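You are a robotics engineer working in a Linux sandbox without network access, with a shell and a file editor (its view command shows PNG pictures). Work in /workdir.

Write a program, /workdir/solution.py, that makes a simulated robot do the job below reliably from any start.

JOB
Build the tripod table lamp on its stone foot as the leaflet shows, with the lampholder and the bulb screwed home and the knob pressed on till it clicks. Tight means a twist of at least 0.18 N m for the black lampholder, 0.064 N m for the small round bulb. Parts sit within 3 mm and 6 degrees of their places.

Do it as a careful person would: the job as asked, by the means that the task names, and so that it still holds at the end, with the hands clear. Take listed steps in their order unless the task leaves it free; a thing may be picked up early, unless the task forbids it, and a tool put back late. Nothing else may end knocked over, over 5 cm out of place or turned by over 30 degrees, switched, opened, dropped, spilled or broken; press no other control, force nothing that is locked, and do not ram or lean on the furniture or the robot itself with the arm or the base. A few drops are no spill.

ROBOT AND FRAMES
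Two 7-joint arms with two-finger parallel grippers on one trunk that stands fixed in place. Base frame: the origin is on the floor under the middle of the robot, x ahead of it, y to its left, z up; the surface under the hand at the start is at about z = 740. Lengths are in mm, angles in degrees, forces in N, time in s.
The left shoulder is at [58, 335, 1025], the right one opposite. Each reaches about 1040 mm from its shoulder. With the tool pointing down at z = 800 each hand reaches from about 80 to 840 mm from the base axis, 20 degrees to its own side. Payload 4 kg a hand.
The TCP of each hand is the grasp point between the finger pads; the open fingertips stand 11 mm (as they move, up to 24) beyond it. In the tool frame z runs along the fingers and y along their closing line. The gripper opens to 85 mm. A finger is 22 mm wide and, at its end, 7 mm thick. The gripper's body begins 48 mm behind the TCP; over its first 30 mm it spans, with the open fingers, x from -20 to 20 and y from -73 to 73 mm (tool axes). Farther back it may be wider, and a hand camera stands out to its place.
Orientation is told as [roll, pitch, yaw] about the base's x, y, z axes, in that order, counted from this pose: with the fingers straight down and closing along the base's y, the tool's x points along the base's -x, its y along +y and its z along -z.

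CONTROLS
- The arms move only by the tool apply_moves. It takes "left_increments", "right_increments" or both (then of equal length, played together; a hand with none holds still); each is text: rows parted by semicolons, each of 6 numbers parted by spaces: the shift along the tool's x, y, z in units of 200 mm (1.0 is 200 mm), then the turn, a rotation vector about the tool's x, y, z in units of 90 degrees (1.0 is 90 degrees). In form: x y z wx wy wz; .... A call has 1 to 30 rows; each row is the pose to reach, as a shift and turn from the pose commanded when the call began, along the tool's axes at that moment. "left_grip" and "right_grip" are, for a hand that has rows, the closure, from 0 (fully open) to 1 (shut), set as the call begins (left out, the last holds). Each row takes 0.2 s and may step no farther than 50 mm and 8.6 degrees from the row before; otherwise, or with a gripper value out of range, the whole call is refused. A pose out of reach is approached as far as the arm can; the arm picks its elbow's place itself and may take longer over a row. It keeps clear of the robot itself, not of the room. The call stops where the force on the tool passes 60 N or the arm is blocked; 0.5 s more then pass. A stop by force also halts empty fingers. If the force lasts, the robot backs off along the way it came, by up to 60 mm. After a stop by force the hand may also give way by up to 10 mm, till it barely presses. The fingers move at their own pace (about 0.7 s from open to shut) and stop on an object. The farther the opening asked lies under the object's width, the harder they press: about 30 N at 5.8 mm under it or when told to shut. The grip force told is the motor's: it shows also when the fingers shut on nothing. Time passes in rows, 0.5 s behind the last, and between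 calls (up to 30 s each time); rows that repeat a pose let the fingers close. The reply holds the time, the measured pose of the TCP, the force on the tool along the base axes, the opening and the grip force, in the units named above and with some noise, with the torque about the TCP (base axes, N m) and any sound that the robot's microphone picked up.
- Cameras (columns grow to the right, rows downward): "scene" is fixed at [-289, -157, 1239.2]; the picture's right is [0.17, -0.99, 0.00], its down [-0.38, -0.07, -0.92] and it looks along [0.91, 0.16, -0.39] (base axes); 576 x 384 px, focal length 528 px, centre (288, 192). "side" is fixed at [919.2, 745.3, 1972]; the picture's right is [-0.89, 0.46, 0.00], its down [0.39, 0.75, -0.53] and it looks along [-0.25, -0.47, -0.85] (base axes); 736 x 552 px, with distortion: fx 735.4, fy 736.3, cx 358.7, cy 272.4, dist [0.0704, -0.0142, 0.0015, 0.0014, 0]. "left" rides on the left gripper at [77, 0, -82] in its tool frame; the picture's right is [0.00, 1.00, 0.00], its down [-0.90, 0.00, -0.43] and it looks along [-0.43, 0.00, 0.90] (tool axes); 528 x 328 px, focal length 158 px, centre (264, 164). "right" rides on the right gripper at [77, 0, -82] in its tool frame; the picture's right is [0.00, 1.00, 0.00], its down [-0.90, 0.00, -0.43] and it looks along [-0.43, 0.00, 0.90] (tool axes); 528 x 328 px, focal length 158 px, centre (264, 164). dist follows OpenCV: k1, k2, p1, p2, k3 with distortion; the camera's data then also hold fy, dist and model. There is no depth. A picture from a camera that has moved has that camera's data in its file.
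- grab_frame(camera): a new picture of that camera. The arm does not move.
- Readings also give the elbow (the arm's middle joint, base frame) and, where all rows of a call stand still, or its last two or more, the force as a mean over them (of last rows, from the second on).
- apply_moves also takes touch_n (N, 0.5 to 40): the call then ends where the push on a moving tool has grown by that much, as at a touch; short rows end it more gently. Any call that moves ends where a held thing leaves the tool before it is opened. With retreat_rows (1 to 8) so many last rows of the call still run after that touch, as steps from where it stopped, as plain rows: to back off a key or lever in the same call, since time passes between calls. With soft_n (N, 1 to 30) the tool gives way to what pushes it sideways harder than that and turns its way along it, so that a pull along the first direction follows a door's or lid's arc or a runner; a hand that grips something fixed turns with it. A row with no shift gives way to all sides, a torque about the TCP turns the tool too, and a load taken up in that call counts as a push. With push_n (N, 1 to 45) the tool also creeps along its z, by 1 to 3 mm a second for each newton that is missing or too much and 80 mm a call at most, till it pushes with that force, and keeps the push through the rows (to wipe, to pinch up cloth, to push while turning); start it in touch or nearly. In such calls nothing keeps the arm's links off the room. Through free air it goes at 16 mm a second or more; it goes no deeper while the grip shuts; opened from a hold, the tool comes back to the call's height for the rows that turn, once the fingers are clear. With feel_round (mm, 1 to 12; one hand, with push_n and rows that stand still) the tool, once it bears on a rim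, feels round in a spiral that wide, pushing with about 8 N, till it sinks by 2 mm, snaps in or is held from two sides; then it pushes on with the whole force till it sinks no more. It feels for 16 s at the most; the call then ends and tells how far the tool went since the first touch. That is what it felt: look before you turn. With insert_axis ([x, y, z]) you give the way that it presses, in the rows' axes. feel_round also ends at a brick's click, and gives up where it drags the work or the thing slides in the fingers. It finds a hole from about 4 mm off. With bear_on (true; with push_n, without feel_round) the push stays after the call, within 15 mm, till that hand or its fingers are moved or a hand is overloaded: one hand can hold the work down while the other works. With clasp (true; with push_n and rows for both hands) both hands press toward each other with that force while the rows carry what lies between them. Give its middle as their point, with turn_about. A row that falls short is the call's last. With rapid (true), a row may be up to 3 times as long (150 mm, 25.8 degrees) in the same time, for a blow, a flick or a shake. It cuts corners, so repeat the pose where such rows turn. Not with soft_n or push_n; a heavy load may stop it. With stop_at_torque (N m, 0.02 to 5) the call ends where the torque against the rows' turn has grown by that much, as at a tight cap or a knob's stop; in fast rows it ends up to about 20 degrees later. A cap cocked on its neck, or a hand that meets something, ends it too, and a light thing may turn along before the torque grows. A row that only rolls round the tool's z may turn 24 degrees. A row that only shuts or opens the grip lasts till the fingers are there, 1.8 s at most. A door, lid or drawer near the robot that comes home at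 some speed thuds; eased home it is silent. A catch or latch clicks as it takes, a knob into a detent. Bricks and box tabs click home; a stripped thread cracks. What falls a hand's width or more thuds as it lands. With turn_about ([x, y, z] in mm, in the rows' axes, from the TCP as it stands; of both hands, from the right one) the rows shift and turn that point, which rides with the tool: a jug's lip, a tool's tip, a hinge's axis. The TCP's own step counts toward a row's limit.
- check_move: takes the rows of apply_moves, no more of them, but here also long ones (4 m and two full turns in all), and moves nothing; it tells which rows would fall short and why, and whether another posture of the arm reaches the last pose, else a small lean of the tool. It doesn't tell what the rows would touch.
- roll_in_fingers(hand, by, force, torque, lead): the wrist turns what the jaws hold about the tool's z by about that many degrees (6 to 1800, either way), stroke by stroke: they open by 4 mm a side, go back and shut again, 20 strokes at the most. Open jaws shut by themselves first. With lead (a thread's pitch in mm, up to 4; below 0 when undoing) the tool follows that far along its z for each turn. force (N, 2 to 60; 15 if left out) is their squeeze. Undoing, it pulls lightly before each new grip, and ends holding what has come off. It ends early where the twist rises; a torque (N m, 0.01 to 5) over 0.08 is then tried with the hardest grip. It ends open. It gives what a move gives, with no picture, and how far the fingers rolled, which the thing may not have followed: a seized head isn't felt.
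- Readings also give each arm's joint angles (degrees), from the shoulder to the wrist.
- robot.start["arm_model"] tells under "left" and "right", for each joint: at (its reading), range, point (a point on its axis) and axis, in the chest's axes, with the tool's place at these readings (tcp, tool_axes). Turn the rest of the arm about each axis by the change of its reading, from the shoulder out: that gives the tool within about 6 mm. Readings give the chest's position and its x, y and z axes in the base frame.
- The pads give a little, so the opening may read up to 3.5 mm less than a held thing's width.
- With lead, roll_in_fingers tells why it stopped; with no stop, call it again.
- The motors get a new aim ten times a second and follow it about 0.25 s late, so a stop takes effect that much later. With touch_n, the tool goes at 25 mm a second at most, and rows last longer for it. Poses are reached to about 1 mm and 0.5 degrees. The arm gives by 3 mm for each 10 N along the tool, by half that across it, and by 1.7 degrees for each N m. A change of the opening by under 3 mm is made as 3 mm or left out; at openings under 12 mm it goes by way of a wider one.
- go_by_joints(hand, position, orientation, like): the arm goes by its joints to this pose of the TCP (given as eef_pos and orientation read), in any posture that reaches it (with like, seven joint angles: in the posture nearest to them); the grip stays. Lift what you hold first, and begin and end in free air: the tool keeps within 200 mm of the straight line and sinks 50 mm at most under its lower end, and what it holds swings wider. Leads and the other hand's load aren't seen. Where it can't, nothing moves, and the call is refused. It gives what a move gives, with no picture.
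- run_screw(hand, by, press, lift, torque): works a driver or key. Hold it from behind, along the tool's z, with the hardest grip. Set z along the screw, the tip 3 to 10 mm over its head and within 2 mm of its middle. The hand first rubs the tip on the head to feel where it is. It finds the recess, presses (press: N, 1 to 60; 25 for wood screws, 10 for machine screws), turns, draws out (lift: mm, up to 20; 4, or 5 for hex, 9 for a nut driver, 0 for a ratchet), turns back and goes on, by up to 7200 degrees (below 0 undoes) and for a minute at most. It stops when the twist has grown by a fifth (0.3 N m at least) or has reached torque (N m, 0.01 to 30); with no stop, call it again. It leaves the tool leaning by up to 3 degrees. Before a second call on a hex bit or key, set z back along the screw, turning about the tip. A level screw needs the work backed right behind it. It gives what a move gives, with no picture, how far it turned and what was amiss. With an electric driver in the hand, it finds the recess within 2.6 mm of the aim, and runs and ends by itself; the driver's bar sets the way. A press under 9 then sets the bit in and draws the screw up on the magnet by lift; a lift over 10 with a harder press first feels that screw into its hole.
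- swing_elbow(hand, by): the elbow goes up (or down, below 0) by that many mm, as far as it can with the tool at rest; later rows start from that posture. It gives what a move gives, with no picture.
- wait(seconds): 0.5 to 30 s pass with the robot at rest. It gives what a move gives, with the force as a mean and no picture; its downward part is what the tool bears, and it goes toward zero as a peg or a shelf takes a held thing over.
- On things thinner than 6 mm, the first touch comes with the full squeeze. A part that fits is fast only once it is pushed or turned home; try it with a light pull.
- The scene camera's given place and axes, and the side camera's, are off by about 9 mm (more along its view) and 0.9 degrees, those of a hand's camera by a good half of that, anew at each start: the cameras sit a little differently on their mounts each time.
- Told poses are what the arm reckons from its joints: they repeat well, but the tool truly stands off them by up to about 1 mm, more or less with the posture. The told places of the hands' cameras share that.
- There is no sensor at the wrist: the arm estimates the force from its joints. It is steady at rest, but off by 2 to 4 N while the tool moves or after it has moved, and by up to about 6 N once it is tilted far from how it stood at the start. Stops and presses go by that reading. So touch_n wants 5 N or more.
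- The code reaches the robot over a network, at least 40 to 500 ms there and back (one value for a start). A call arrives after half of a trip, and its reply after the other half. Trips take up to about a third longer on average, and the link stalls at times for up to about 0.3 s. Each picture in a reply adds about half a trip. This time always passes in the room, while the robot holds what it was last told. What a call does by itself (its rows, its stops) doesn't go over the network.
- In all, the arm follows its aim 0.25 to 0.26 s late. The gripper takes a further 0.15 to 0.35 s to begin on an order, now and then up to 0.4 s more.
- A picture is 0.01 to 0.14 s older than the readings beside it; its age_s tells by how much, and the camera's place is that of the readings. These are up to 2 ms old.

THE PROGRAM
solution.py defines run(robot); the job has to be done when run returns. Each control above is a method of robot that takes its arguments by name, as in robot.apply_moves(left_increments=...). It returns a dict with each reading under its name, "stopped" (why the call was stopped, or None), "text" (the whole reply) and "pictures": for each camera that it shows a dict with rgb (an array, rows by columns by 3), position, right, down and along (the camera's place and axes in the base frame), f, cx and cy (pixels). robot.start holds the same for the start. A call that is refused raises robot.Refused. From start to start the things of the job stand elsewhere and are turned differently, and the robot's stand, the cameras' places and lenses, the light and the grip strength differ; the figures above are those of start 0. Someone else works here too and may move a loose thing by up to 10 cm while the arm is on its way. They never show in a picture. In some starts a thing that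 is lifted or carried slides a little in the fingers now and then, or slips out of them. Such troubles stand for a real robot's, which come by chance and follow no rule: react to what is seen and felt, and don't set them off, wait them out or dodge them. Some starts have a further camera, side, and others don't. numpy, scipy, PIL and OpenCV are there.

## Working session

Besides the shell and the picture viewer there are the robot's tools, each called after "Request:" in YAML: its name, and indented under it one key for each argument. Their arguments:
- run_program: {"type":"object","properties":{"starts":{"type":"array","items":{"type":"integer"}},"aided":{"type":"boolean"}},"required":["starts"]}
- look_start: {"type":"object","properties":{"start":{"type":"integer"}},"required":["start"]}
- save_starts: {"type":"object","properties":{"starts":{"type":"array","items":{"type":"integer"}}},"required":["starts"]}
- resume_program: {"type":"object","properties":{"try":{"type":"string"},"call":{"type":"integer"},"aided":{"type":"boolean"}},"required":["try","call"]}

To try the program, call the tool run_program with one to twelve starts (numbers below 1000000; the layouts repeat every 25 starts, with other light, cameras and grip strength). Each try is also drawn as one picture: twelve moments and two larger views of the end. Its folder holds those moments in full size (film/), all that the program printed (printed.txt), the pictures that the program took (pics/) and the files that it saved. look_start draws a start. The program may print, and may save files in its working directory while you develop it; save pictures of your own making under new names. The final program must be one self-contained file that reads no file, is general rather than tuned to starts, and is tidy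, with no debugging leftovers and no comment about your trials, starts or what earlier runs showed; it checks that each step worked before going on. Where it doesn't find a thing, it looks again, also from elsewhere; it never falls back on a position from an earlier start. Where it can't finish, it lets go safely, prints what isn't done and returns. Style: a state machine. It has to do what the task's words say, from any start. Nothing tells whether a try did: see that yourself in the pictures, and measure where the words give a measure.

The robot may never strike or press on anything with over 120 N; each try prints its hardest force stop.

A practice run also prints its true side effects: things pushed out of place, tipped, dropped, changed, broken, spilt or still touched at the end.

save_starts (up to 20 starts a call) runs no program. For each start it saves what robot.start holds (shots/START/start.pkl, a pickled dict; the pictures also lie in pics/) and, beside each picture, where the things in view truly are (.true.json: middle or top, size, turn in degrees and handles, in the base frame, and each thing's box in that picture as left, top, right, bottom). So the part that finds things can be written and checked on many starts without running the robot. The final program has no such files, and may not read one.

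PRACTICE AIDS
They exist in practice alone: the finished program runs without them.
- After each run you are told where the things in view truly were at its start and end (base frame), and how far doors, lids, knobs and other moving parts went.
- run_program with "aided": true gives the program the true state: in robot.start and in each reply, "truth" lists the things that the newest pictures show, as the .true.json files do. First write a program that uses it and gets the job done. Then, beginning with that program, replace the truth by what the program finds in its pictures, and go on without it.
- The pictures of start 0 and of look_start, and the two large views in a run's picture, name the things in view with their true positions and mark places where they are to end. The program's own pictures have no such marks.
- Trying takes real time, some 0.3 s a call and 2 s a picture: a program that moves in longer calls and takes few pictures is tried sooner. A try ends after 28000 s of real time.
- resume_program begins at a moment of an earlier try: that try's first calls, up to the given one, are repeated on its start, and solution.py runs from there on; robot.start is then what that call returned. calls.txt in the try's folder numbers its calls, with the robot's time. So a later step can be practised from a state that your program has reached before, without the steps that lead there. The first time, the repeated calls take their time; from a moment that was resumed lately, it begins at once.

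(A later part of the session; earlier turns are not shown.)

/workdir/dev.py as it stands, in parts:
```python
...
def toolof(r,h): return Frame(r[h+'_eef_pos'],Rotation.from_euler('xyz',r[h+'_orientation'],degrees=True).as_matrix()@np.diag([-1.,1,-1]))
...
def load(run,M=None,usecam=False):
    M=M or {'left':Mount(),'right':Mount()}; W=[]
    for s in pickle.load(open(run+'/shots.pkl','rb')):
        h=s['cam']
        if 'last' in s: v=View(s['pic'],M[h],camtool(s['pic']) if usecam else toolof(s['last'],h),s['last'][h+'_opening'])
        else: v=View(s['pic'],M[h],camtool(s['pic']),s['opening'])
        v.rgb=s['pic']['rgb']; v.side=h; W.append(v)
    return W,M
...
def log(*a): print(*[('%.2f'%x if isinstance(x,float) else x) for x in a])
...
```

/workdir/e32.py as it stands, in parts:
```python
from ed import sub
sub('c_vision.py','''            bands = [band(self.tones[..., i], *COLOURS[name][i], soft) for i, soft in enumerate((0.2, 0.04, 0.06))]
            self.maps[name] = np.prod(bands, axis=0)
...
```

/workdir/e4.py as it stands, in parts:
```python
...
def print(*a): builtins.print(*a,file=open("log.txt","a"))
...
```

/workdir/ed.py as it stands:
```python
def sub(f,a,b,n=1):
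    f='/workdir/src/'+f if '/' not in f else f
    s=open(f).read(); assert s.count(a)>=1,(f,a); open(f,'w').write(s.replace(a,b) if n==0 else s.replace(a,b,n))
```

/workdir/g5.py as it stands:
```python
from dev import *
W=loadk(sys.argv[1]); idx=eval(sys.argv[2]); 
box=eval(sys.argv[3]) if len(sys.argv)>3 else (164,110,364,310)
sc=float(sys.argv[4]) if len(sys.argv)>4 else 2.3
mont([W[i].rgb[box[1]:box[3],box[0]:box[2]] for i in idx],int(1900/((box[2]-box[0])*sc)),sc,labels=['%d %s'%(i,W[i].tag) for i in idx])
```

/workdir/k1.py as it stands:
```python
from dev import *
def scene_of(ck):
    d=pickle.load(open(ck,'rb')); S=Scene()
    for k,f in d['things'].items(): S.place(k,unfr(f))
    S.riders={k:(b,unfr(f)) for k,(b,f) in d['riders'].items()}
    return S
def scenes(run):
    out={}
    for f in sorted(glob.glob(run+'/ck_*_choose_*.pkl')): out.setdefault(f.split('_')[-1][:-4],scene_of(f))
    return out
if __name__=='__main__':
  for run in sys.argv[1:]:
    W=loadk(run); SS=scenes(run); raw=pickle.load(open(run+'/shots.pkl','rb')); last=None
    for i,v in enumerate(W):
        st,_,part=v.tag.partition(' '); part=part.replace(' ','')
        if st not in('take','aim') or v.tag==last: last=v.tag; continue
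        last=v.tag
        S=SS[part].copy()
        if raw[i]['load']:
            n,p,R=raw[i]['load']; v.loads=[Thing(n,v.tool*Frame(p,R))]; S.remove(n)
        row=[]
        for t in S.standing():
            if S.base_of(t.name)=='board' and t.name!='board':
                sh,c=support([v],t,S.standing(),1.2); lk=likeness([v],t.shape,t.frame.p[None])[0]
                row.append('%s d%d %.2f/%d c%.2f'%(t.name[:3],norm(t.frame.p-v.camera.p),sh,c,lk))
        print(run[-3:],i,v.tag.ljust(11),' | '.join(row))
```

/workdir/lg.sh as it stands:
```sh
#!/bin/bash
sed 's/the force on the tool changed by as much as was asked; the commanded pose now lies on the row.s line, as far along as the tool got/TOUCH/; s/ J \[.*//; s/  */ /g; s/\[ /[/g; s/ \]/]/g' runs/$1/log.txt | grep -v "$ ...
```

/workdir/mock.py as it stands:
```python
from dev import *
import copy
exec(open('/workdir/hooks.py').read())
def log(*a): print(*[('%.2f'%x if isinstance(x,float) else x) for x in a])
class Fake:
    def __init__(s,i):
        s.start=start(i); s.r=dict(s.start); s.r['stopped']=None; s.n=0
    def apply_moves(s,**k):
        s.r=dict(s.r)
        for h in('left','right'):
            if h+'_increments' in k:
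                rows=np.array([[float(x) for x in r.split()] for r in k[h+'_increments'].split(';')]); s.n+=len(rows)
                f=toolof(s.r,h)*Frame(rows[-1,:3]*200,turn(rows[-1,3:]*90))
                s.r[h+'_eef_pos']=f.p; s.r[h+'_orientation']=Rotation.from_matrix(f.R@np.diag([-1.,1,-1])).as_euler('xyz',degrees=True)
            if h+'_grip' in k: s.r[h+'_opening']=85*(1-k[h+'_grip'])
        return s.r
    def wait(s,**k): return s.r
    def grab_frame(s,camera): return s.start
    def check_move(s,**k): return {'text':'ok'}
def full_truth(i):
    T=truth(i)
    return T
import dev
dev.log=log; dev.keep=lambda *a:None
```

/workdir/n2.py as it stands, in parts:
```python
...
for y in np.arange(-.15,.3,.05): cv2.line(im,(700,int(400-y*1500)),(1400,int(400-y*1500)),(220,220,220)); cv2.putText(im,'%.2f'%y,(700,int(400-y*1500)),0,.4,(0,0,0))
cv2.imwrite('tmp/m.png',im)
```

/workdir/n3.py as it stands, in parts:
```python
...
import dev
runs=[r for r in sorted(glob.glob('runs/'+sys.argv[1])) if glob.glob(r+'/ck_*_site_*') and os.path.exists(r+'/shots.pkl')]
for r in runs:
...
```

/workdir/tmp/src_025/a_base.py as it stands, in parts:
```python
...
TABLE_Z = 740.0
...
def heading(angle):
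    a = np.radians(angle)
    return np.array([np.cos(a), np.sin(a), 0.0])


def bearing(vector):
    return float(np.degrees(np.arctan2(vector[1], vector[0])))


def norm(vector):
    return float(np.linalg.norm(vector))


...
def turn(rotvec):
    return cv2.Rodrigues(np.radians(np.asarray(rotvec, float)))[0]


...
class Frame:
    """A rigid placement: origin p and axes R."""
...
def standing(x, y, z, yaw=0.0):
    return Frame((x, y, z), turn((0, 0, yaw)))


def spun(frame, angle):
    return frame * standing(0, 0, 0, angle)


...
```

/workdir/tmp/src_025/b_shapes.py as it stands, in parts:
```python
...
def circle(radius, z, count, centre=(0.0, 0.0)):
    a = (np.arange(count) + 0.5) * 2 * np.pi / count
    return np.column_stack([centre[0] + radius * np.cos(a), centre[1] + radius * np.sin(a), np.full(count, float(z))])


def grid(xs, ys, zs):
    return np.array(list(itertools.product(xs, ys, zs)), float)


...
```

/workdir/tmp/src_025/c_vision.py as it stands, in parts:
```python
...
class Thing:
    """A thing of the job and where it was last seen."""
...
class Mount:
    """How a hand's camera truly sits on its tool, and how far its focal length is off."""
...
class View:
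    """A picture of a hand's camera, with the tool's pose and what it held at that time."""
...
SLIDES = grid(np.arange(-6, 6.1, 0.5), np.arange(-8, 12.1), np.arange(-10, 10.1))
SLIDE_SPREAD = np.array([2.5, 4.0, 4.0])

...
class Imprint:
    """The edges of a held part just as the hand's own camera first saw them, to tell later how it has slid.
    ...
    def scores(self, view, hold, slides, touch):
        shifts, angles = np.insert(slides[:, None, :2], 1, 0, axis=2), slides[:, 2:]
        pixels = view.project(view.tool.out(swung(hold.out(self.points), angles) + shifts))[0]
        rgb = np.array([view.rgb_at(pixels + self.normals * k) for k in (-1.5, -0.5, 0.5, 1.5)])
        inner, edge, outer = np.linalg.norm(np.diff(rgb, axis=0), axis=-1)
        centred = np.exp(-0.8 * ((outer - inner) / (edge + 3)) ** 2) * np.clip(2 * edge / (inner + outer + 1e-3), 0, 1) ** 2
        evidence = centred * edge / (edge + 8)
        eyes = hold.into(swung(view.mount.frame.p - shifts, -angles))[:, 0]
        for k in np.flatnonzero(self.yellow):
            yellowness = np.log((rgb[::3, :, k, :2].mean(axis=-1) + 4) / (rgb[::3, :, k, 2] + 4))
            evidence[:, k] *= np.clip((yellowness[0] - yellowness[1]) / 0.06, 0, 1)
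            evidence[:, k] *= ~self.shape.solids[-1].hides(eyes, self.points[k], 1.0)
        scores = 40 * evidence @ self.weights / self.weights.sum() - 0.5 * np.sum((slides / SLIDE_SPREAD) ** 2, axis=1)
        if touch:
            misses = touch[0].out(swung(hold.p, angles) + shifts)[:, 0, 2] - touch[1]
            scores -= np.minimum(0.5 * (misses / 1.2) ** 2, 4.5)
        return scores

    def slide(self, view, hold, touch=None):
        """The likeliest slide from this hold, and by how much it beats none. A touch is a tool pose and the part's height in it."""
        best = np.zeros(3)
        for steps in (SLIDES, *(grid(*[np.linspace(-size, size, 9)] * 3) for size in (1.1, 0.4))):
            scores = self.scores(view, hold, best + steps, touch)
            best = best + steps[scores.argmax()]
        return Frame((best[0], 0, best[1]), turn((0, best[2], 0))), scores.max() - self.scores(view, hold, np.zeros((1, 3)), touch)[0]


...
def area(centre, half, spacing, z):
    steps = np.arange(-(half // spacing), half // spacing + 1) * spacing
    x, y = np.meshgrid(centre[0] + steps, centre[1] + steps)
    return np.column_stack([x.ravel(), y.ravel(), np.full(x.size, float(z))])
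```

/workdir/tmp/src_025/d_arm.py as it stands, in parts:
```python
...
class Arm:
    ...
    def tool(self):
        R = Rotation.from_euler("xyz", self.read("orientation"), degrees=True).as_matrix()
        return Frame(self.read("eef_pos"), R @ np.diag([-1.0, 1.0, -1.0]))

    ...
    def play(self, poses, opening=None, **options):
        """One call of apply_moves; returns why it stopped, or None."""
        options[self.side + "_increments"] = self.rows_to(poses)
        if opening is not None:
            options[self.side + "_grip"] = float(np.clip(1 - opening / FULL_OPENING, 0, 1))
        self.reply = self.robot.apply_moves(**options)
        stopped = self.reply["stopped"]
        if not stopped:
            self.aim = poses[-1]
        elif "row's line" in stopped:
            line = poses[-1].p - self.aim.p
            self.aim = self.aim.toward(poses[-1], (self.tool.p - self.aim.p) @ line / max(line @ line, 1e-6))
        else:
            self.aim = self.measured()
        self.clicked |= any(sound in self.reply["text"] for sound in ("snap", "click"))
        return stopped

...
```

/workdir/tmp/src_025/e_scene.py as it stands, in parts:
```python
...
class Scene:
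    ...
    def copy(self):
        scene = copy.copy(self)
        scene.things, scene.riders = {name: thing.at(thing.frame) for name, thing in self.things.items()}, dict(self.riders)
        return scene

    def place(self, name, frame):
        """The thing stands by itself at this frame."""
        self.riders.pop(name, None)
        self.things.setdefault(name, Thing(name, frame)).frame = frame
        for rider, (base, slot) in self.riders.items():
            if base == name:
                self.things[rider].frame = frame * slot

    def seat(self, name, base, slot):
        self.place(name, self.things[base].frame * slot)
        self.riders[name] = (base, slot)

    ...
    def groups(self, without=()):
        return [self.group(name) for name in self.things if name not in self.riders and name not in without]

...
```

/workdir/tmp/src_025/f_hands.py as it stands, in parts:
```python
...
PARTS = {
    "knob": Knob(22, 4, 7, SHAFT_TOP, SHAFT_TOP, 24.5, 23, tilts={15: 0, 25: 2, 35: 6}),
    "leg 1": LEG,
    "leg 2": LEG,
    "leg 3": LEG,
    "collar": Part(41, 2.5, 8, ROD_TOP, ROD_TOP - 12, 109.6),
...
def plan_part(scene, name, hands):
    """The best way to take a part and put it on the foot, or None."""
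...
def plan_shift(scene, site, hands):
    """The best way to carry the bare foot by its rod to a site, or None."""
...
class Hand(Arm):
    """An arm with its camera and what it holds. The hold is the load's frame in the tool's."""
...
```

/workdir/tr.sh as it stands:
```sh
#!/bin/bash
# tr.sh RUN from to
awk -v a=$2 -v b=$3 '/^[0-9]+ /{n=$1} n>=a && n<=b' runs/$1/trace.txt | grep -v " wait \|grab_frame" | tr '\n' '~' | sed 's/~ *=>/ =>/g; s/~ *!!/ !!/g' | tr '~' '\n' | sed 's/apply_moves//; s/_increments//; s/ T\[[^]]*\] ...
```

```bash
cd /workdir && cat > n4.py <<'EOF'
from k1 import *
from mock import Fake
def hands_of(run):
    i=int(run.split('start')[1])%25; R=Fake(i); return [Hand(R,'left'),Hand(R,'right')]
def plot(S,extra=(),sc=1.1):
    im=np.full((900,900,3),255,np.uint8); P=lambda p:(int(450-(p[1])*sc),int(900-(p[0]-250)*sc))
    for t in S.standing():
        for p in t.cloud[::2]: cv2.circle(im,P(p),1,(int(max(0,200-(p[2]-740))),)*3,-1)
    for p,txt,col in extra: cv2.putText(im,txt,P(p),0,.33,col)
    cv2.imwrite('tmp/m.png',im)
def first_fail(S,site,H):
    S=S.copy(); S.place('foot',site); worst=0
    for k,n in enumerate(PARTS):
        p=plan_part(S,n,H)
        if not p: return k,n,worst
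        worst=min(worst,p.worth); S.seat(n,'foot',p.path[0])
    return 13,'ok',worst
if __name__=='__main__':
    run=sys.argv[1]; S=scene_of(sorted(glob.glob(run+'/ck_*_site_*'))[0]); H=hands_of(run); f=S['foot'].frame; ex=[]
    for h in H: h.mount.fitted=True
    cloud=S.cloud(['foot']); low=cloud[cloud[:,2]<TABLE_Z+130,:2]; t0=time.time()
    for p in area(f.p+(-40,0,0),140,28,740):
        if np.linalg.norm(low-p[:2],axis=1).min()<76: continue
        r=[first_fail(S,spun(Frame(p,f.R),a),H) for a in (0,40,80)]; k,n,w=max(r,key=lambda x:(x[0],x[2]))
        ex.append((p,'%s%d'%(n[:1]+n[-1],w),(0,120,0) if k==13 else (0,0,255))); print(p-f.p,[(x[1],int(x[2])) for x in r],plan_shift(S,Frame(p,f.R),H) is not None,flush=True)
    print(time.time()-t0); plot(S,ex)
EOF
python3 n4.py runs/025_start115
```

```text
[ -40. -140.    0.] [('leg 2', -9), ('leg 3', -11), ('leg 3', -32)] False
[ -68. -112.    0.] [('leg 2', -9), ('leg 3', -9), ('leg 3', -28)] True
[ -40. -112.    0.] [('leg 2', -9), ('leg 3', -10), ('leg 3', -12)] True
[ -12. -112.    0.] [('leg 2', -9), ('leg 3', -11), ('leg 3', -13)] True
[-124.  -84.    0.] [('ok', -14), ('leg 3', -10), ('leg 3', -12)] False
[-96. -84.   0.] [('leg 3', -13), ('leg 3', -10), ('leg 3', -12)] True
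[-68. -84.   0.] [('leg 2', -9), ('leg 3', -9), ('leg 3', -10)] True
[-40. -84.   0.] [('leg 2', -9), ('leg 3', -10), ('leg 3', -11)] True
[-12. -84.   0.] [('leg 2', -9), ('leg 3', -10), ('leg 3', -13)] True
[ 16. -84.   0.] [('leg 2', -9), ('leg 3', -14), ('leg 3', -23)] True
[-124.  -56.    0.] [('ok', -15), ('leg 3', -10), ('leg 3', -10)] True
[-96. -56.   0.] [('leg 3', -12), ('leg 3', -10), ('leg 3', -10)] True
[-68. -56.   0.] [('leg 3', -21), ('leg 3', -9), ('leg 3', -10)] True
[-40. -56.   0.] [('leg 2', -9), ('leg 3', -9), ('leg 3', -11)] True
[-12. -56.   0.] [('leg 2', -9), ('leg 3', -9), ('leg 3', -14)] True
[ 16. -56.   0.] [('leg 2', -9), ('leg 3', -12), ('leg 3', -24)] True
[ 44. -56.   0.] [('leg 2', -10), ('leg 3', -15), ('leg 2', -11)] False
[-68. -28.   0.] [('knob', 0), ('leg 3', -9), ('leg 3', -10)] True
[-40. -28.   0.] [('leg 2', -9), ('leg 3', -9), ('leg 3', -11)] True
[-12. -28.   0.] [('leg 2', -9), ('leg 3', -9), ('leg 3', -14)] True
[ 16. -28.   0.] [('leg 2', -10), ('leg 3', -11), ('leg 3', -25)] True
[-68.   0.   0.] [('knob', 0), ('leg 3', -12), ('leg 3', -10)] False
[-40.   0.   0.] [('leg 2', -9), ('leg 3', -9), ('leg 3', -11)] False
[-12.   0.   0.] [('leg 2', -9), ('leg 3', -9), ('leg 3', -16)] True
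[16.  0.  0.] [('leg 2', -11), ('leg 3', -10), ('leg 2', -10)] True
[16. 28.  0.] [('leg 2', -10), ('leg 3', -10), ('leg 2', -9)] True
[44. 56.  0.] [('leg 2', -27), ('leg 3', -11), ('leg 2', -10)] True
[72. 84.  0.] [('leg 2', -25), ('leg 3', -18), ('leg 2', -12)] True
[100.  84.   0.] [('leg 2', -14), ('leg 3', -21), ('leg 2', -12)] False
[100. 112.   0.] [('leg 2', -15), ('leg 3', -21), ('leg 2', -12)] True
[100. 140.   0.] [('leg 2', -13), ('leg 2', -19), ('leg 2', -14)] False
65.54604697227478
```

View /workdir/tmp/m.png

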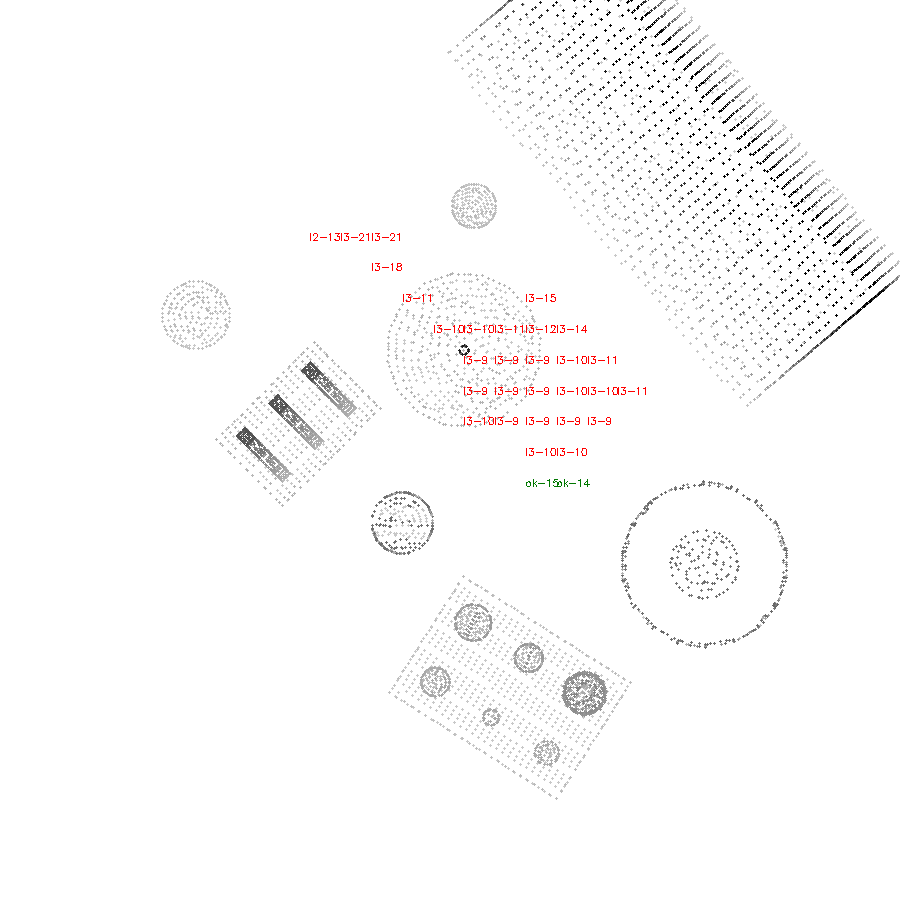

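```bash
cd /workdir && ./lg.sh 025_start108 "find\|cal \|site\|mount\|overview\|shaft" 150 | awk '/===== leg 2/{p=1} /===== collar/{p=0} p' | cut -d' ' -f1- | tail -75; ./lg.sh 025_start117 "cal " 150 | sed -n 10,32p
```

```text
[287|25] ===== leg 2 left -25.00 0.00 -12.71
[321|32] ===== leg 2 left -25.00 0.00 -9.79
[326|33] confirm rack [0.03 -0.04 0.] -0.08 0.88 133
[326|33] confirm leg 2 [0.15 0.07 0.] 0.90 44
[329|34] confirm rack [0.1 -0.06 0.] 0.04 0.93 114
[329|34] confirm leg 2 [0.17 0.08 0.] 0.94 44
[332|34] grasp leg 2 op 9.90 y 0.45
[334|35] track leg 2 [-0.55 0.27] turn 0.6 under [-0.2 -0.21 0.2] margin 0.7 
[342|36] confirm foot [0.09 0.45 0.] 0.11 0.91 165
[349|37] track leg 2 [-0.7 2.35] turn -0.0 under [-0.56 -1.57 -1.85] margin 2.9 
[349|37] confirm foot [0. -0.34 0.] -0.04 0.82 128
[350|37] offset [0. 0.]
[355|37] try leg 2 level 21.0 off [0.4 -0.2] F [1.3 -1.3 1.]
[357|38] track leg 2 [1.83 -0.1] turn 2.2 under [1.78 4.99 0.21] margin 3.0 
[357|38] offset [-0.32 -0.9]
[362|38] try leg 2 level 19.6 off [-0.45 -0.84] F [1.7 -1.2 0.]
[364|39] track leg 2 [0.12 -2.1] turn -0.0 under [0.32 0.9 1.84] margin 3.5 
[364|39] offset [0.32 0.9]
[368|39] try leg 2 level 21.4 off [0.15 1.16] F [1.5 -0.5 1.]
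[370|40] track leg 2 [2.43 -0.35] turn 1.5 under [1.61 4.52 -0.12] margin 7.1 SLID
[370|40] offset [0. 0.]
[376|40] try leg 2 level 20.9 off [0.1 0.64] F [3.2 0.6 1.6]
[378|41] track leg 2 [-2.7 2.35] turn -1.5 under [-2.01 -5.6 -1.49] margin 7.2 SLID
[378|41] offset [0. 0.]
[383|41] try leg 2 level 19.7 off [0.38 -0.32] F [0.6 -1.8 0.3]
[385|42] track leg 2 [-0.68 0.2] turn 0.6 under [0.09 0.26 0.31] margin 0.5 
[385|42] offset [-0.32 -0.9]
[390|42] try leg 2 level 19.7 off [-0.52 -0.02] F [-0.1 -1.2 -0.9]
[392|43] track leg 2 [-0.9 0.35] turn 0.7 under [0.09 0.25 0.32] margin 0.3 
[392|43] offset [0.32 0.9]
[397|43] try leg 2 level 19.7 off [0.98 0.78] F [1.8 -1.2 0.5]
[399|44] track leg 2 [0.3 -2.53] turn 0.4 under [0.67 1.86 2.29] margin 6.3 SLID
[399|44] offset [0. 0.]
[404|44] try leg 2 level 28.6 off [0.54 -0.58] F [0.6 -0.4 0.1]
[406|45] track leg 2 [0.35 8.62] turn 3.2 under [0.66 1.88 -6.58] margin 12.0 SLID
[406|45] offset [0. 0.]
[411|45] try leg 2 level 21.6 off [-0.29 -0.11] F [2.4 0.2 -0.2]
[413|46] track leg 2 [-1.6 1.65] turn -1.2 under [-1.46 -4.05 -1.02] margin 14.2 SLID
[413|46] offset [0. 0.]
[420|46] try leg 2 level 8.5 off [-0.2 -1.88] F [1.4 -1.4 6.7]
[423|47] confirm foot [0.26 -0.44 0.] 0.30 0.89 189
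[423|47] check leg 2 [0.09 -0.11 0.07] [-0.1 -0.11 -0.17] 1.00 44
[423|47] ===== leg 3 right 25.00 180.00 -15.31
[433|48] confirm rack [-1.73 -0.7 0.] 0.09 0.94 79
[433|48] confirm leg 3 [-0.03 0.05 0.] 1.00 38
[436|49] confirm rack [0.36 -0.1 0.] -0.05 0.89 67
[436|49] confirm leg 3 [-0.04 0.02 0.] 0.85 38
[439|49] grasp leg 3 op 9.90 y 0.46
[441|50] track leg 3 [0.2 -0.4] turn 0.1 under [0.13 0.15 0.4] margin 0.1 
[447|51] confirm foot [-1.47 -0.48 0.] -0.14 0.92 161
[455|52] track leg 3 [1.03 -1.4] turn 0.1 under [-0.33 0.38 1.67] margin 1.0 
[455|52] confirm foot [0.77 0.11 0.] -0.23 0.82 121
[456|52] offset [0. 0.]
[461|52] try leg 3 level 21.0 off [0.39 -0.11] F [2.1 0. 0.8]
[463|53] track leg 3 [0.05 -0.45] turn -0.6 under [0.7 -0.81 0.62] margin 8.8 SLID
[463|53] offset [0. 0.]
[468|53] try leg 3 level 20.8 off [0.16 -0.62] F [2.2 0.4 -0.1]
[471|54] track leg 3 [0.67 -0.53] turn 0.7 under [-1.04 1.22 0.51] margin 15.2 SLID
[471|54] offset [0. 0.]
[475|54] try leg 3 level 22.1 off [-0.19 0.39] F [1.9 0.7 1.5]
[477|55] track leg 3 [-0.85 0.6] turn 0.4 under [-0.07 0.08 -1.03] margin 1.7 
[477|55] offset [0.62 -0.72]
[481|55] try leg 3 level 22.8 off [0.91 -0.71] F [1.2 0.4 0.9]
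[483|56] track leg 3 [-0.2 0.3] turn 0.0 under [0.04 -0.04 -0.36] margin 0.2 
[483|56] offset [-0.62 0.72]
[490|56] try leg 3 level 8.8 off [-0.79 0.59] F [1.8 -0.1 1.]
[494|57] confirm foot [-0.53 -0.38 0.] 0.10 0.92 146
[494|57] check leg 3 [-0.06 -0.15 -0.28] [0.12 -0.36 -0.22] 0.82 38
[75|8] mount right [6.36 -0.52 -4.31 -0.5 0.33 -0.03 -0.78]
[79|9] confirm foot [-0.2 -0.08 0.] 0.03 1.00 92
[79|9] shaft [1.52 82.05 1.75]
[140|9] site 10.50 [-44.98 1.49 0.] 25.00 -29.94
[152|9] site 10.50 [-40.13 20.36 0.] 25.00 -28.83
[181|9] site 12.17 [-59.97 1.98 0.] 25.00 -24.55
[203|9] site 13.83 [-74.96 2.48 0.] 25.00 -16.48
[244|16] mount left [1.87 4.02 0.67 -0.16 -0.43 0.48 -1.05]
[247|17] confirm foot [-0.18 0.26 0.] 0.10 0.97 76
[248|18] confirm foot [-0.13 -0.12 0.] -0.04 0.94 81
[251|18] grasp foot op 7.00 y 0.11
[264|20] confirm foot [-1.29 -2.38 0.] 2.75 0.10 78
[264|20] TROUBLE the foot is not where it was
[273|23] find foot [648.35 -5.2 740.] 97.83 [1.91 0.62 0.6]
[285|23] site 7.17 [-15. 0.02 0.] 25.00 -23.77
[309|23] site 8.83 [-30. 0.05 0.] 25.00 -20.02
[323|23] site 9.67 [-54.42 -25.27 0.] 0.00 -16.74
[337|24] confirm foot [-0.42 -0.24 0.] -0.06 0.94 76
[339|25] confirm foot [-0.05 -0.09 0.] 0.08 0.92 80
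[341|25] grasp foot op 7.40 y -0.14
[355|27] confirm foot [-0.91 1.09 0.] -0.04 0.92 76
[355|27] ===== knob left 15.00 0.00 -10.14
[359|28] confirm board [0.25 -0.64 0.] 0.25 0.86 185
```

```bash
cd /workdir && n=$(grep "grab_frame #17" runs/025_start117/trace.txt | cut -d' ' -f1); ./tr.sh 025_start117 $n $((n+12)) 330; python3 g5.py runs/025_start108 "[34,36,37,38,39,40,43,44,45,46]" "(204,120,324,290)" 3.1
```

```text
89 {'left': '1 rows -> [-2.08 0.17 4.72 -0.02 0. 0.04]'} => t232.6 p[662.7, -21.6, 921.2] o[-0.2, 24.8, 149.8] F[-0.6, 0.6, -2.3] op30.4 J[26 43 -8 73 9 40 -6]
90 {'touch_n': 8, 'left': '5 rows -> [-8.45 0. 18.13 0. 0. 0.]'} => t234.2 p[663.0, -22.1, 900.7] o[-0.2, 24.8, 149.8] F[-0.5, -0.3, -1.6] op30.4 J[26 44 -7 74 9 38 -6]
91 {'left': '1 rows -> [0. 0. 0. 0. 0. 0.]', 'left_grip': 1.0} => t235.5 p[662.8, -22.3, 901.0] o[-0.2, 24.8, 149.8] F[-0.6, -1.0, -1.9] op7.0 J[26 44 -8 74 9 38 -6]
93 {'left': '4 rows -> [4.23 0. -9.06 0. 0. 0.]'} => t238.7 p[662.9, -22.1, 911.3] o[-0.2, 24.6, 149.8] F[0.1, 0.2, -12.2] op7.0 J[26 44 -8 73 9 39 -6]
94 {'left': '10 rows -> [-60.71 37.6 -27.82 10.46 -0.2 -22.54]'} => t242.1 p[586.0, -20.9, 910.4] o[-0.1, 24.7, 174.9] F[-0.2, -0.4, -10.6] op7.0 J[47 38 11 85 12 38 -42]
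95 {'touch_n': 12, 'left': '12 rows -> [-5.03 0. 10.89 0. 0. 0.]'} => t245.1 p[585.9, -21.3, 901.2] o[-0.1, 24.7, 174.9] F[-3.8, 1.5, -4.1] op7.0 J[47 38 11 86 12 37 -42]
96 {'left': '1 rows -> [0. 0. 0. 0. 0. 0.]', 'left_grip': 0.6470588235294117} => t247.1 p[585.9, -21.2, 901.6] o[-0.1, 24.6, 174.8] F[-1.6, 0.8, -0.8] op30.0 J[47 38 11 85 12 37 -42]
97 {'left': '5 rows -> [18.88 -0. -40.85 0. 0. 0.]'} => t248.7 p[586.5, -21.8, 944.0] o[-0.1, 24.6, 174.8] F[-0.7, 0.1, -1.9] op30.0 J[47 35 10 82 11 43 -41]
98 {'left': '2 rows -> [9.09 -0. -19.68 0. 0. 0.]'} => t249.7 p[586.1, -21.3, 965.4] o[-0.1, 24.6, 174.8] F[1.0, -1.2, -1.4] op30.0 J[46 34 10 80 11 46 -40]
99 {'left': '13 rows -> [-2.98 -34.63 -1.38 -33.03 0.17 71.15]'} => t253.0 p[586.3, 13.9, 966.2] o[-0.4, 25.0, 96.4] F[-0.3, 1.6, -1.2] op30.0 J[2 41 -35 74 2 55 56]
100 {'touch_n': 15, 'left': '2 rows -> [-13.56 -0. 29.08 0. 0. 0.]'} => t254.8 p[586.0, 13.9, 933.0] o[-0.3, 25.0, 96.5] F[-0.9, 1.0, -0.5] op30.0 J[2 43 -34 77 3 51 57]
```

View /workdir/tmp/m.png

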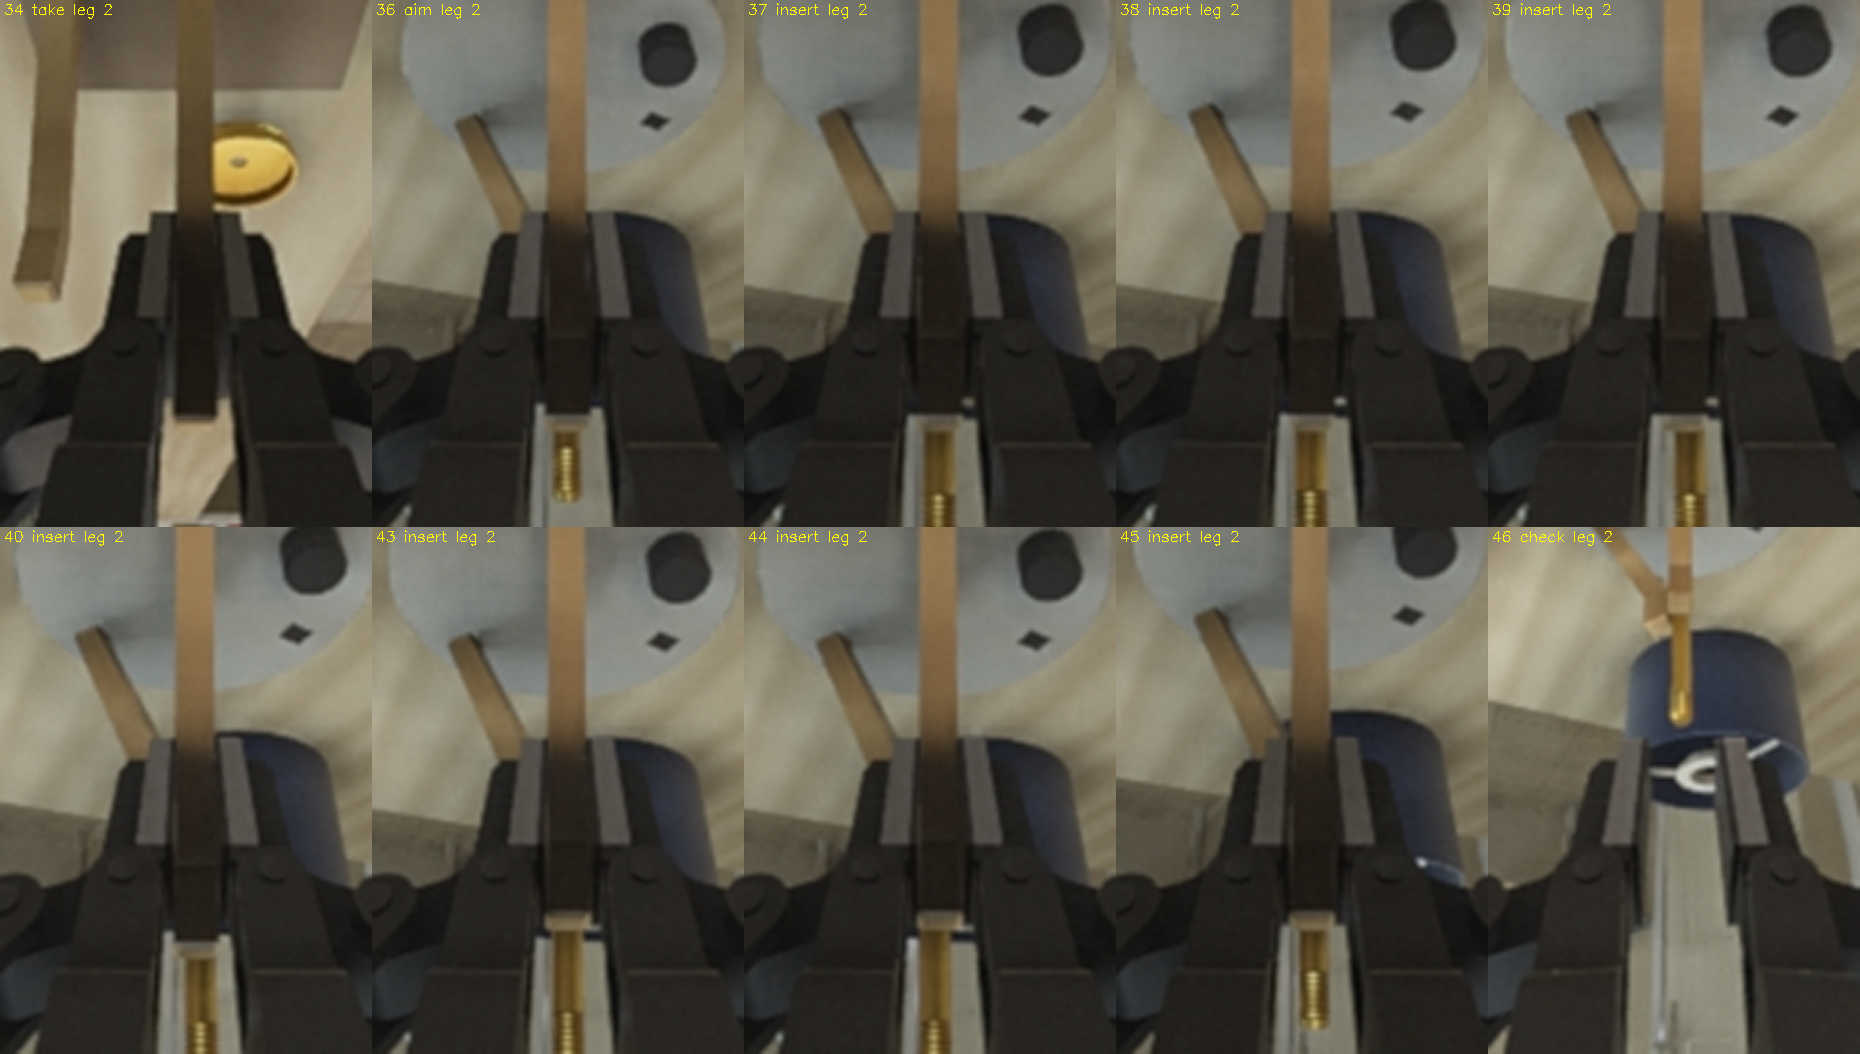

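```bash
cd /workdir && python3 g5.py runs/025_start108 "[34,36,37,38,39,40,41,42,43,44,45,46]" "(239,40,289,120)" 6.2
```

```text
(no output)
```

View /workdir/tmp/m.png

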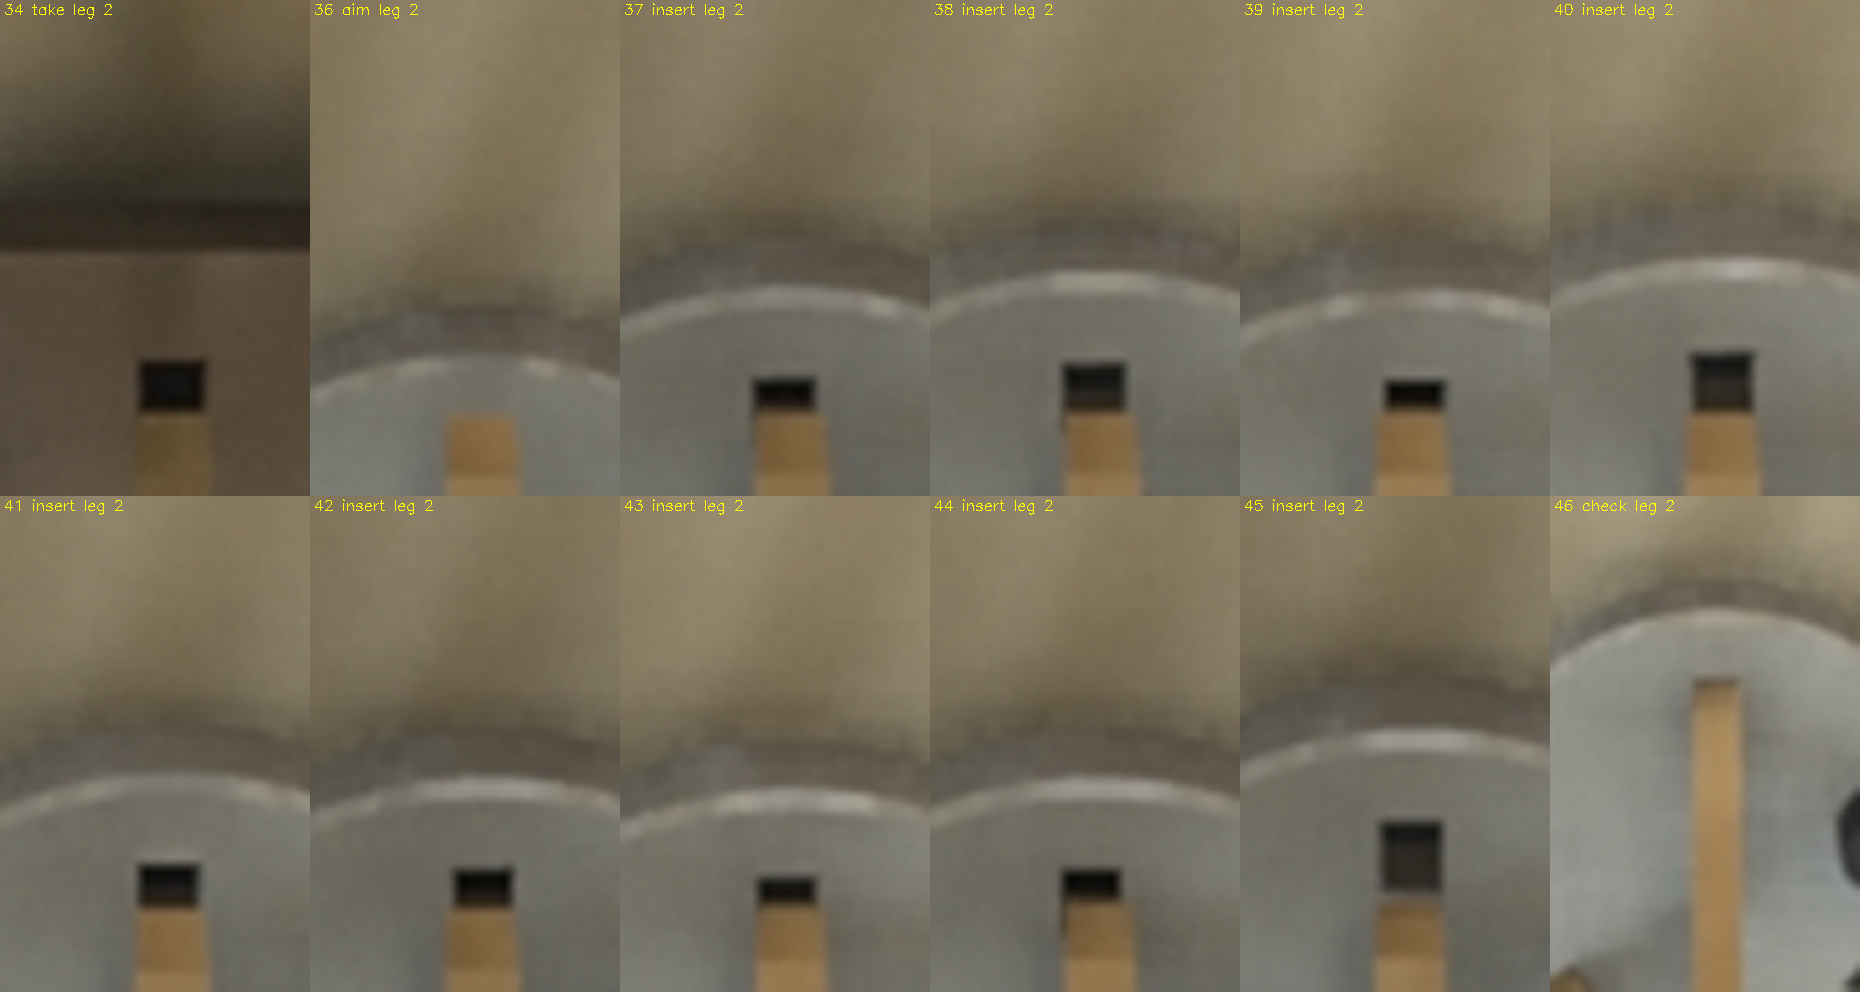

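```bash
cd /workdir && for r in runs/02[2345]_*; do grep -h "try leg" $r/log.txt | head -12 | sed 's/.*try leg \([0-9]\).*level \([0-9.]*\).*/\1:\2/' | tr '\n' ' '; echo $r; done; n=$(grep "grab_frame #40" runs/025_start108/trace.txt | cut -d' ' -f1); awk -v a=$n -v b=$((n+22)) '/^[0-9]+ /{n=$1} n>=a && n<=b' runs/025_start108/trace.txt | grep -v " wait \|grab_frame" | tr '\n' '~' | sed 's/~ *=>/ =>/g; s/~ *!!/ !!/g' | tr '~' '\n' | sed 's/apply_moves//; s/_increments//; s/  */ /g; s/\[ /[/g; s/ \]/]/g; s/the force on the tool changed.*/TOUCH/; s/ J\[[^]]*\]//; s/op9.9//'
```

```text
1:20.0 1:20.7 1:7.4 2:7.4 3:21.2 3:21.9 3:20.4 3:21.1 3:21.7 3:7.8 runs/022_start100
1:28.2 1:28.0 1:27.8 1:27.9 1:27.7 1:27.6 1:27.4 1:26.3 1:27.5 1:13.3 1:27.3 1:12.9 runs/022_start103
1:7.6 2:7.4 3:7.6 runs/022_start108
1:7.5 2:7.5 3:20.1 3:21.5 3:7.4 runs/022_start109
1:7.2 2:24.9 2:24.7 2:28.7 2:27.6 2:27.7 2:27.5 2:27.0 2:11.7 2:26.5 2:12.0 2:26.7 runs/022_start112
1:7.0 2:7.6 3:7.9 runs/022_start117
runs/023_start103
runs/023_start108
runs/023_start112
runs/023_start117
1:20.7 runs/024_start103
1:8.0 2:7.3 3:7.5 runs/024_start108
runs/024_start112
1:21.8 runs/024_start117
1:7.3 2:7.5 3:7.2 runs/025_start103
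1:7.6 2:21.0 2:19.6 2:21.4 2:20.9 2:19.7 2:19.7 2:19.7 2:28.6 2:21.6 2:8.5 3:21.0 runs/025_start108
1:7.4 2:19.7 2:21.1 2:20.4 2:20.7 2:7.1 3:7.4 runs/025_start112
runs/025_start115
1:20.9 1:7.5 2:7.4 3:10.6 runs/025_start117
1:7.9 2:7.4 3:20.6 3:7.6 runs/025_start123
237 {'touch_n': 7.0, 'left': '2 rows -> [2.3 0.72 -2.52 0. 1.48 0.]'} => t492.1 p[639.9, -54.7, 871.4] o[-0.1, -25.1, -109.7] F[1.4, -1.3, -0.2] T[0.13, 0.23, 0.04] 
238 {'touch_n': 7.0, 'left': '4 rows -> [4.9 0.01 4.52 0. 0. 0.]'} => t493.6 p[641.0, -51.4, 865.1] o[-0.1, -25.2, -109.7] F[1.1, -2.2, 0.0] T[0.1, 0.22, 0.02] 
239 {'touch_n': 7.0, 'left': '2 rows -> [0.49 0.08 2.9 0. 0. 0.]'} => t494.7 p[641.1, -52.3, 862.1] o[-0.1, -25.2, -109.7] F[0.8, -1.6, -0.6] T[0.07, 0.25, 0.23] 
240 {'touch_n': 5.5, 'left': '17 rows -> [4.19 -0.32 8.89 0. 0. 0.]'} => t498.9 p[641.0, -52.6, 856.9] o[0.0, -25.1, -109.7] F[0.6, -1.8, 0.3] T[0.0, 0.11, 0.15]  !! stopped in row 17 (left hand): TOUCH
241 {'left': '4 rows -> [-6.07 0. -12.98 0. 0. 0.]'} => t500.4 p[640.4, -53.1, 871.1] o[-0.1, -25.1, -109.7] F[2.3, -1.5, -0.6] T[0.09, 0.47, -0.15] 
244 {'touch_n': 7.0, 'left': '1 rows -> [0.53 -0.03 1.49 0. 0. 0.]'} => t502.8 p[640.2, -53.1, 869.8] o[-0.1, -25.2, -109.7] F[2.3, -1.4, -0.7] T[-0.08, 0.4, -0.04] 
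245 {'touch_n': 7.0, 'left': '3 rows -> [2.04 0.26 4.05 0. 0. 0.]'} => t504.1 p[640.7, -53.5, 865.0] o[-0.1, -25.2, -109.7] F[2.0, -1.4, -0.7] T[0.12, 0.36, 0.02] 
246 {'touch_n': 7.0, 'left': '2 rows -> [1.47 -0.34 2.33 0. 0. 0.]'} => t505.1 p[640.8, -53.3, 862.2] o[-0.1, -25.2, -109.7] F[1.4, -1.3, -0.7] T[0.19, 0.31, -0.08] 
247 {'touch_n': 5.5, 'left': '17 rows -> [4.32 -0.37 8.95 0. 0. 0.]'} => t509.3 p[640.1, -52.3, 856.9] o[0.0, -25.1, -109.7] F[-0.1, -1.2, -0.9] T[-0.13, 0.12, 0.2]  !! stopped in row 17 (left hand): TOUCH
248 {'left': '4 rows -> [-6.07 0. -12.98 0. 0. 0.]'} => t510.8 p[640.1, -52.5, 871.2] o[0.0, -25.1, -109.7] F[3.0, -0.7, -1.7] T[-0.06, 0.35, -0.3] 
251 {'touch_n': 7.0, 'left': '1 rows -> [1.82 0.55 0.78 0. 0. 0.]'} => t513.1 p[641.6, -51.5, 869.9] o[-0.1, -25.2, -109.7] F[3.2, -0.6, -0.8] T[-0.05, 0.37, -0.21] 
252 {'touch_n': 7.0, 'left': '3 rows -> [2.01 -0.52 4.17 0. 0. 0.]'} => t514.4 p[640.5, -51.0, 865.0] o[-0.1, -25.2, -109.7] F[3.0, 0.2, -1.1] T[-0.15, 0.56, -0.03] 
253 {'touch_n': 7.0, 'left': '2 rows -> [1.12 0.68 2.49 0. 0. 0.]'} => t515.5 p[640.7, -51.4, 862.4] o[-0.1, -25.2, -109.7] F[1.8, -0.3, -0.7] T[-0.14, 0.32, 0.07] 
254 {'touch_n': 5.5, 'left': '17 rows -> [4.53 0.36 9.07 0. 0. 0.]'} => t519.4 p[641.6, -51.5, 856.9] o[0.0, -25.1, -109.7] F[1.8, -1.2, 0.5] T[0.14, 0.41, 0.12]  !! stopped in row 16 (left hand): TOUCH
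255 {'left': '4 rows -> [-6.07 0. -12.98 0. 0. 0.]'} => t520.9 p[641.2, -51.2, 870.8] o[-0.1, -25.1, -109.7] F[1.8, -0.9, -1.4] T[-0.1, 0.42, -0.3] 
258 {'touch_n': 7.0, 'left': '2 rows -> [-0.89 -0.05 4.2 0. -0.38 -0.]'} => t523.5 p[640.1, -54.3, 867.4] o[-0.1, -25.2, -109.7] F[0.5, -0.5, -1.4] T[-0.16, 0.22, -0.01] 
```

```bash
cd /workdir && cat > e33.py <<'EOF'
from ed import sub
sub('c_vision.py','''        return Frame((best[0], 0, best[1]), turn((0, best[2], 0))), scores.max() - self.scores(view, hold, np.zeros((1, 3)), touch)[0]
''','''        return Frame((best[0], 0, best[1]), turn((0, best[2], 0))), scores.max() - self.scores(view, hold, NO_SLIDES, touch).max()
''')
sub('c_vision.py','''SLIDE_SPREAD =''','''NO_SLIDES = grid(*[np.linspace(-0.4, 0.4, 5)] * 3)
SLIDE_SPREAD =''')
sub('c_vision.py','''np.log((rgb[::3, :, k, :2].mean(axis=-1) + 4) / (rgb[::3, :, k, 2] + 4))
            evidence[:, k] *= np.clip((yellowness[0] - yellowness[1]) / 0.06, 0, 1)''','''np.log((rgb[::3, :, k, :2].mean(axis=-1) + 15) / (rgb[::3, :, k, 2] + 15))
            evidence[:, k] *= np.clip((yellowness[0] - yellowness[1] - 0.02) / 0.06, 0, 1)''')
EOF
python3 e33.py; cat > n5.py <<'EOF'
from dev import *
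import re
for r in sorted(glob.glob('runs/'+sys.argv[1]+'*')):
    raw=pickle.load(open(r+'/shots.pkl','rb')); groups=[]
    for i,s in enumerate(raw):
        if s['load'] and re.match(sys.argv[2],s['load'][0]):
            if s['tag'].startswith('take'): groups.append([])
            if groups: groups[-1].append(i)
    for g in groups:
        V=[]
        for i in g[:12]:
            s=raw[i]; h=s['cam']; m=Mount(); m.offset=s['mount']; m.known=True; n,p,R=s['load']; tool=toolof(s['last'],h)
            v=View(s['pic'],m,tool,s['last'][h+'_opening'],Thing(n,tool*Frame(p,R))); v.hold=Frame(p,R); V.append(v)
        h=V[0].hold; M=Imprint(V[0],V[0].loads[0]); line=''
        for v in V[:1]+V[2:]:
            d,m=M.slide(v,h); az=heading(bearing(v.tool.R[:,1])+90); u=v.tool.R@((d*h).p-h.p)
            line+='%4.1f %4.1f m%-2.0f|'%(u@az,u[2],m) if m>1.5 else '.|'
        print(r[-3:],n[:5].ljust(5),'%3d'%g[0],line,flush=True)
EOF
python3 n5.py 025 . | grep "m[0-9]"
```

```text
103 bead   58 .|-1.1 -2.0 m4 |.|
103 sleev  65 .|-2.2  1.7 m3 |
103 cup    71 .|-0.3 -1.4 m3 |
108 leg 2  34 .|.|-0.7 -1.6 m2 | 1.0  1.8 m2 |-0.4 -1.6 m2 |.|.|.|-1.7 -3.8 m3 |-0.9 -3.6 m3 | 0.8 -2.9 m10|
112 bead   59 .|-1.2  0.8 m14|-1.4  0.4 m15|
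117 knob   29 .|-1.2 -2.0 m2 |-2.3 -3.5 m7 |
117 leg 3  49 .| 6.2 -3.2 m19| 6.0 -3.5 m18|
117 colla  56 .|-2.2 -4.5 m7 |-2.0 -4.7 m7 |
117 bead   63 .|-2.1 -0.0 m16|-2.1  0.1 m16|
117 sleev  70 .|-1.6 -3.6 m2 |
117 cup    76 .|-0.8 -1.3 m4 |-0.7 -1.2 m4 |
117 shade 108 .| 1.7  1.2 m4 | 1.7  1.2 m4 |
123 leg 1  27 -1.8  1.5 m2 |.|
```

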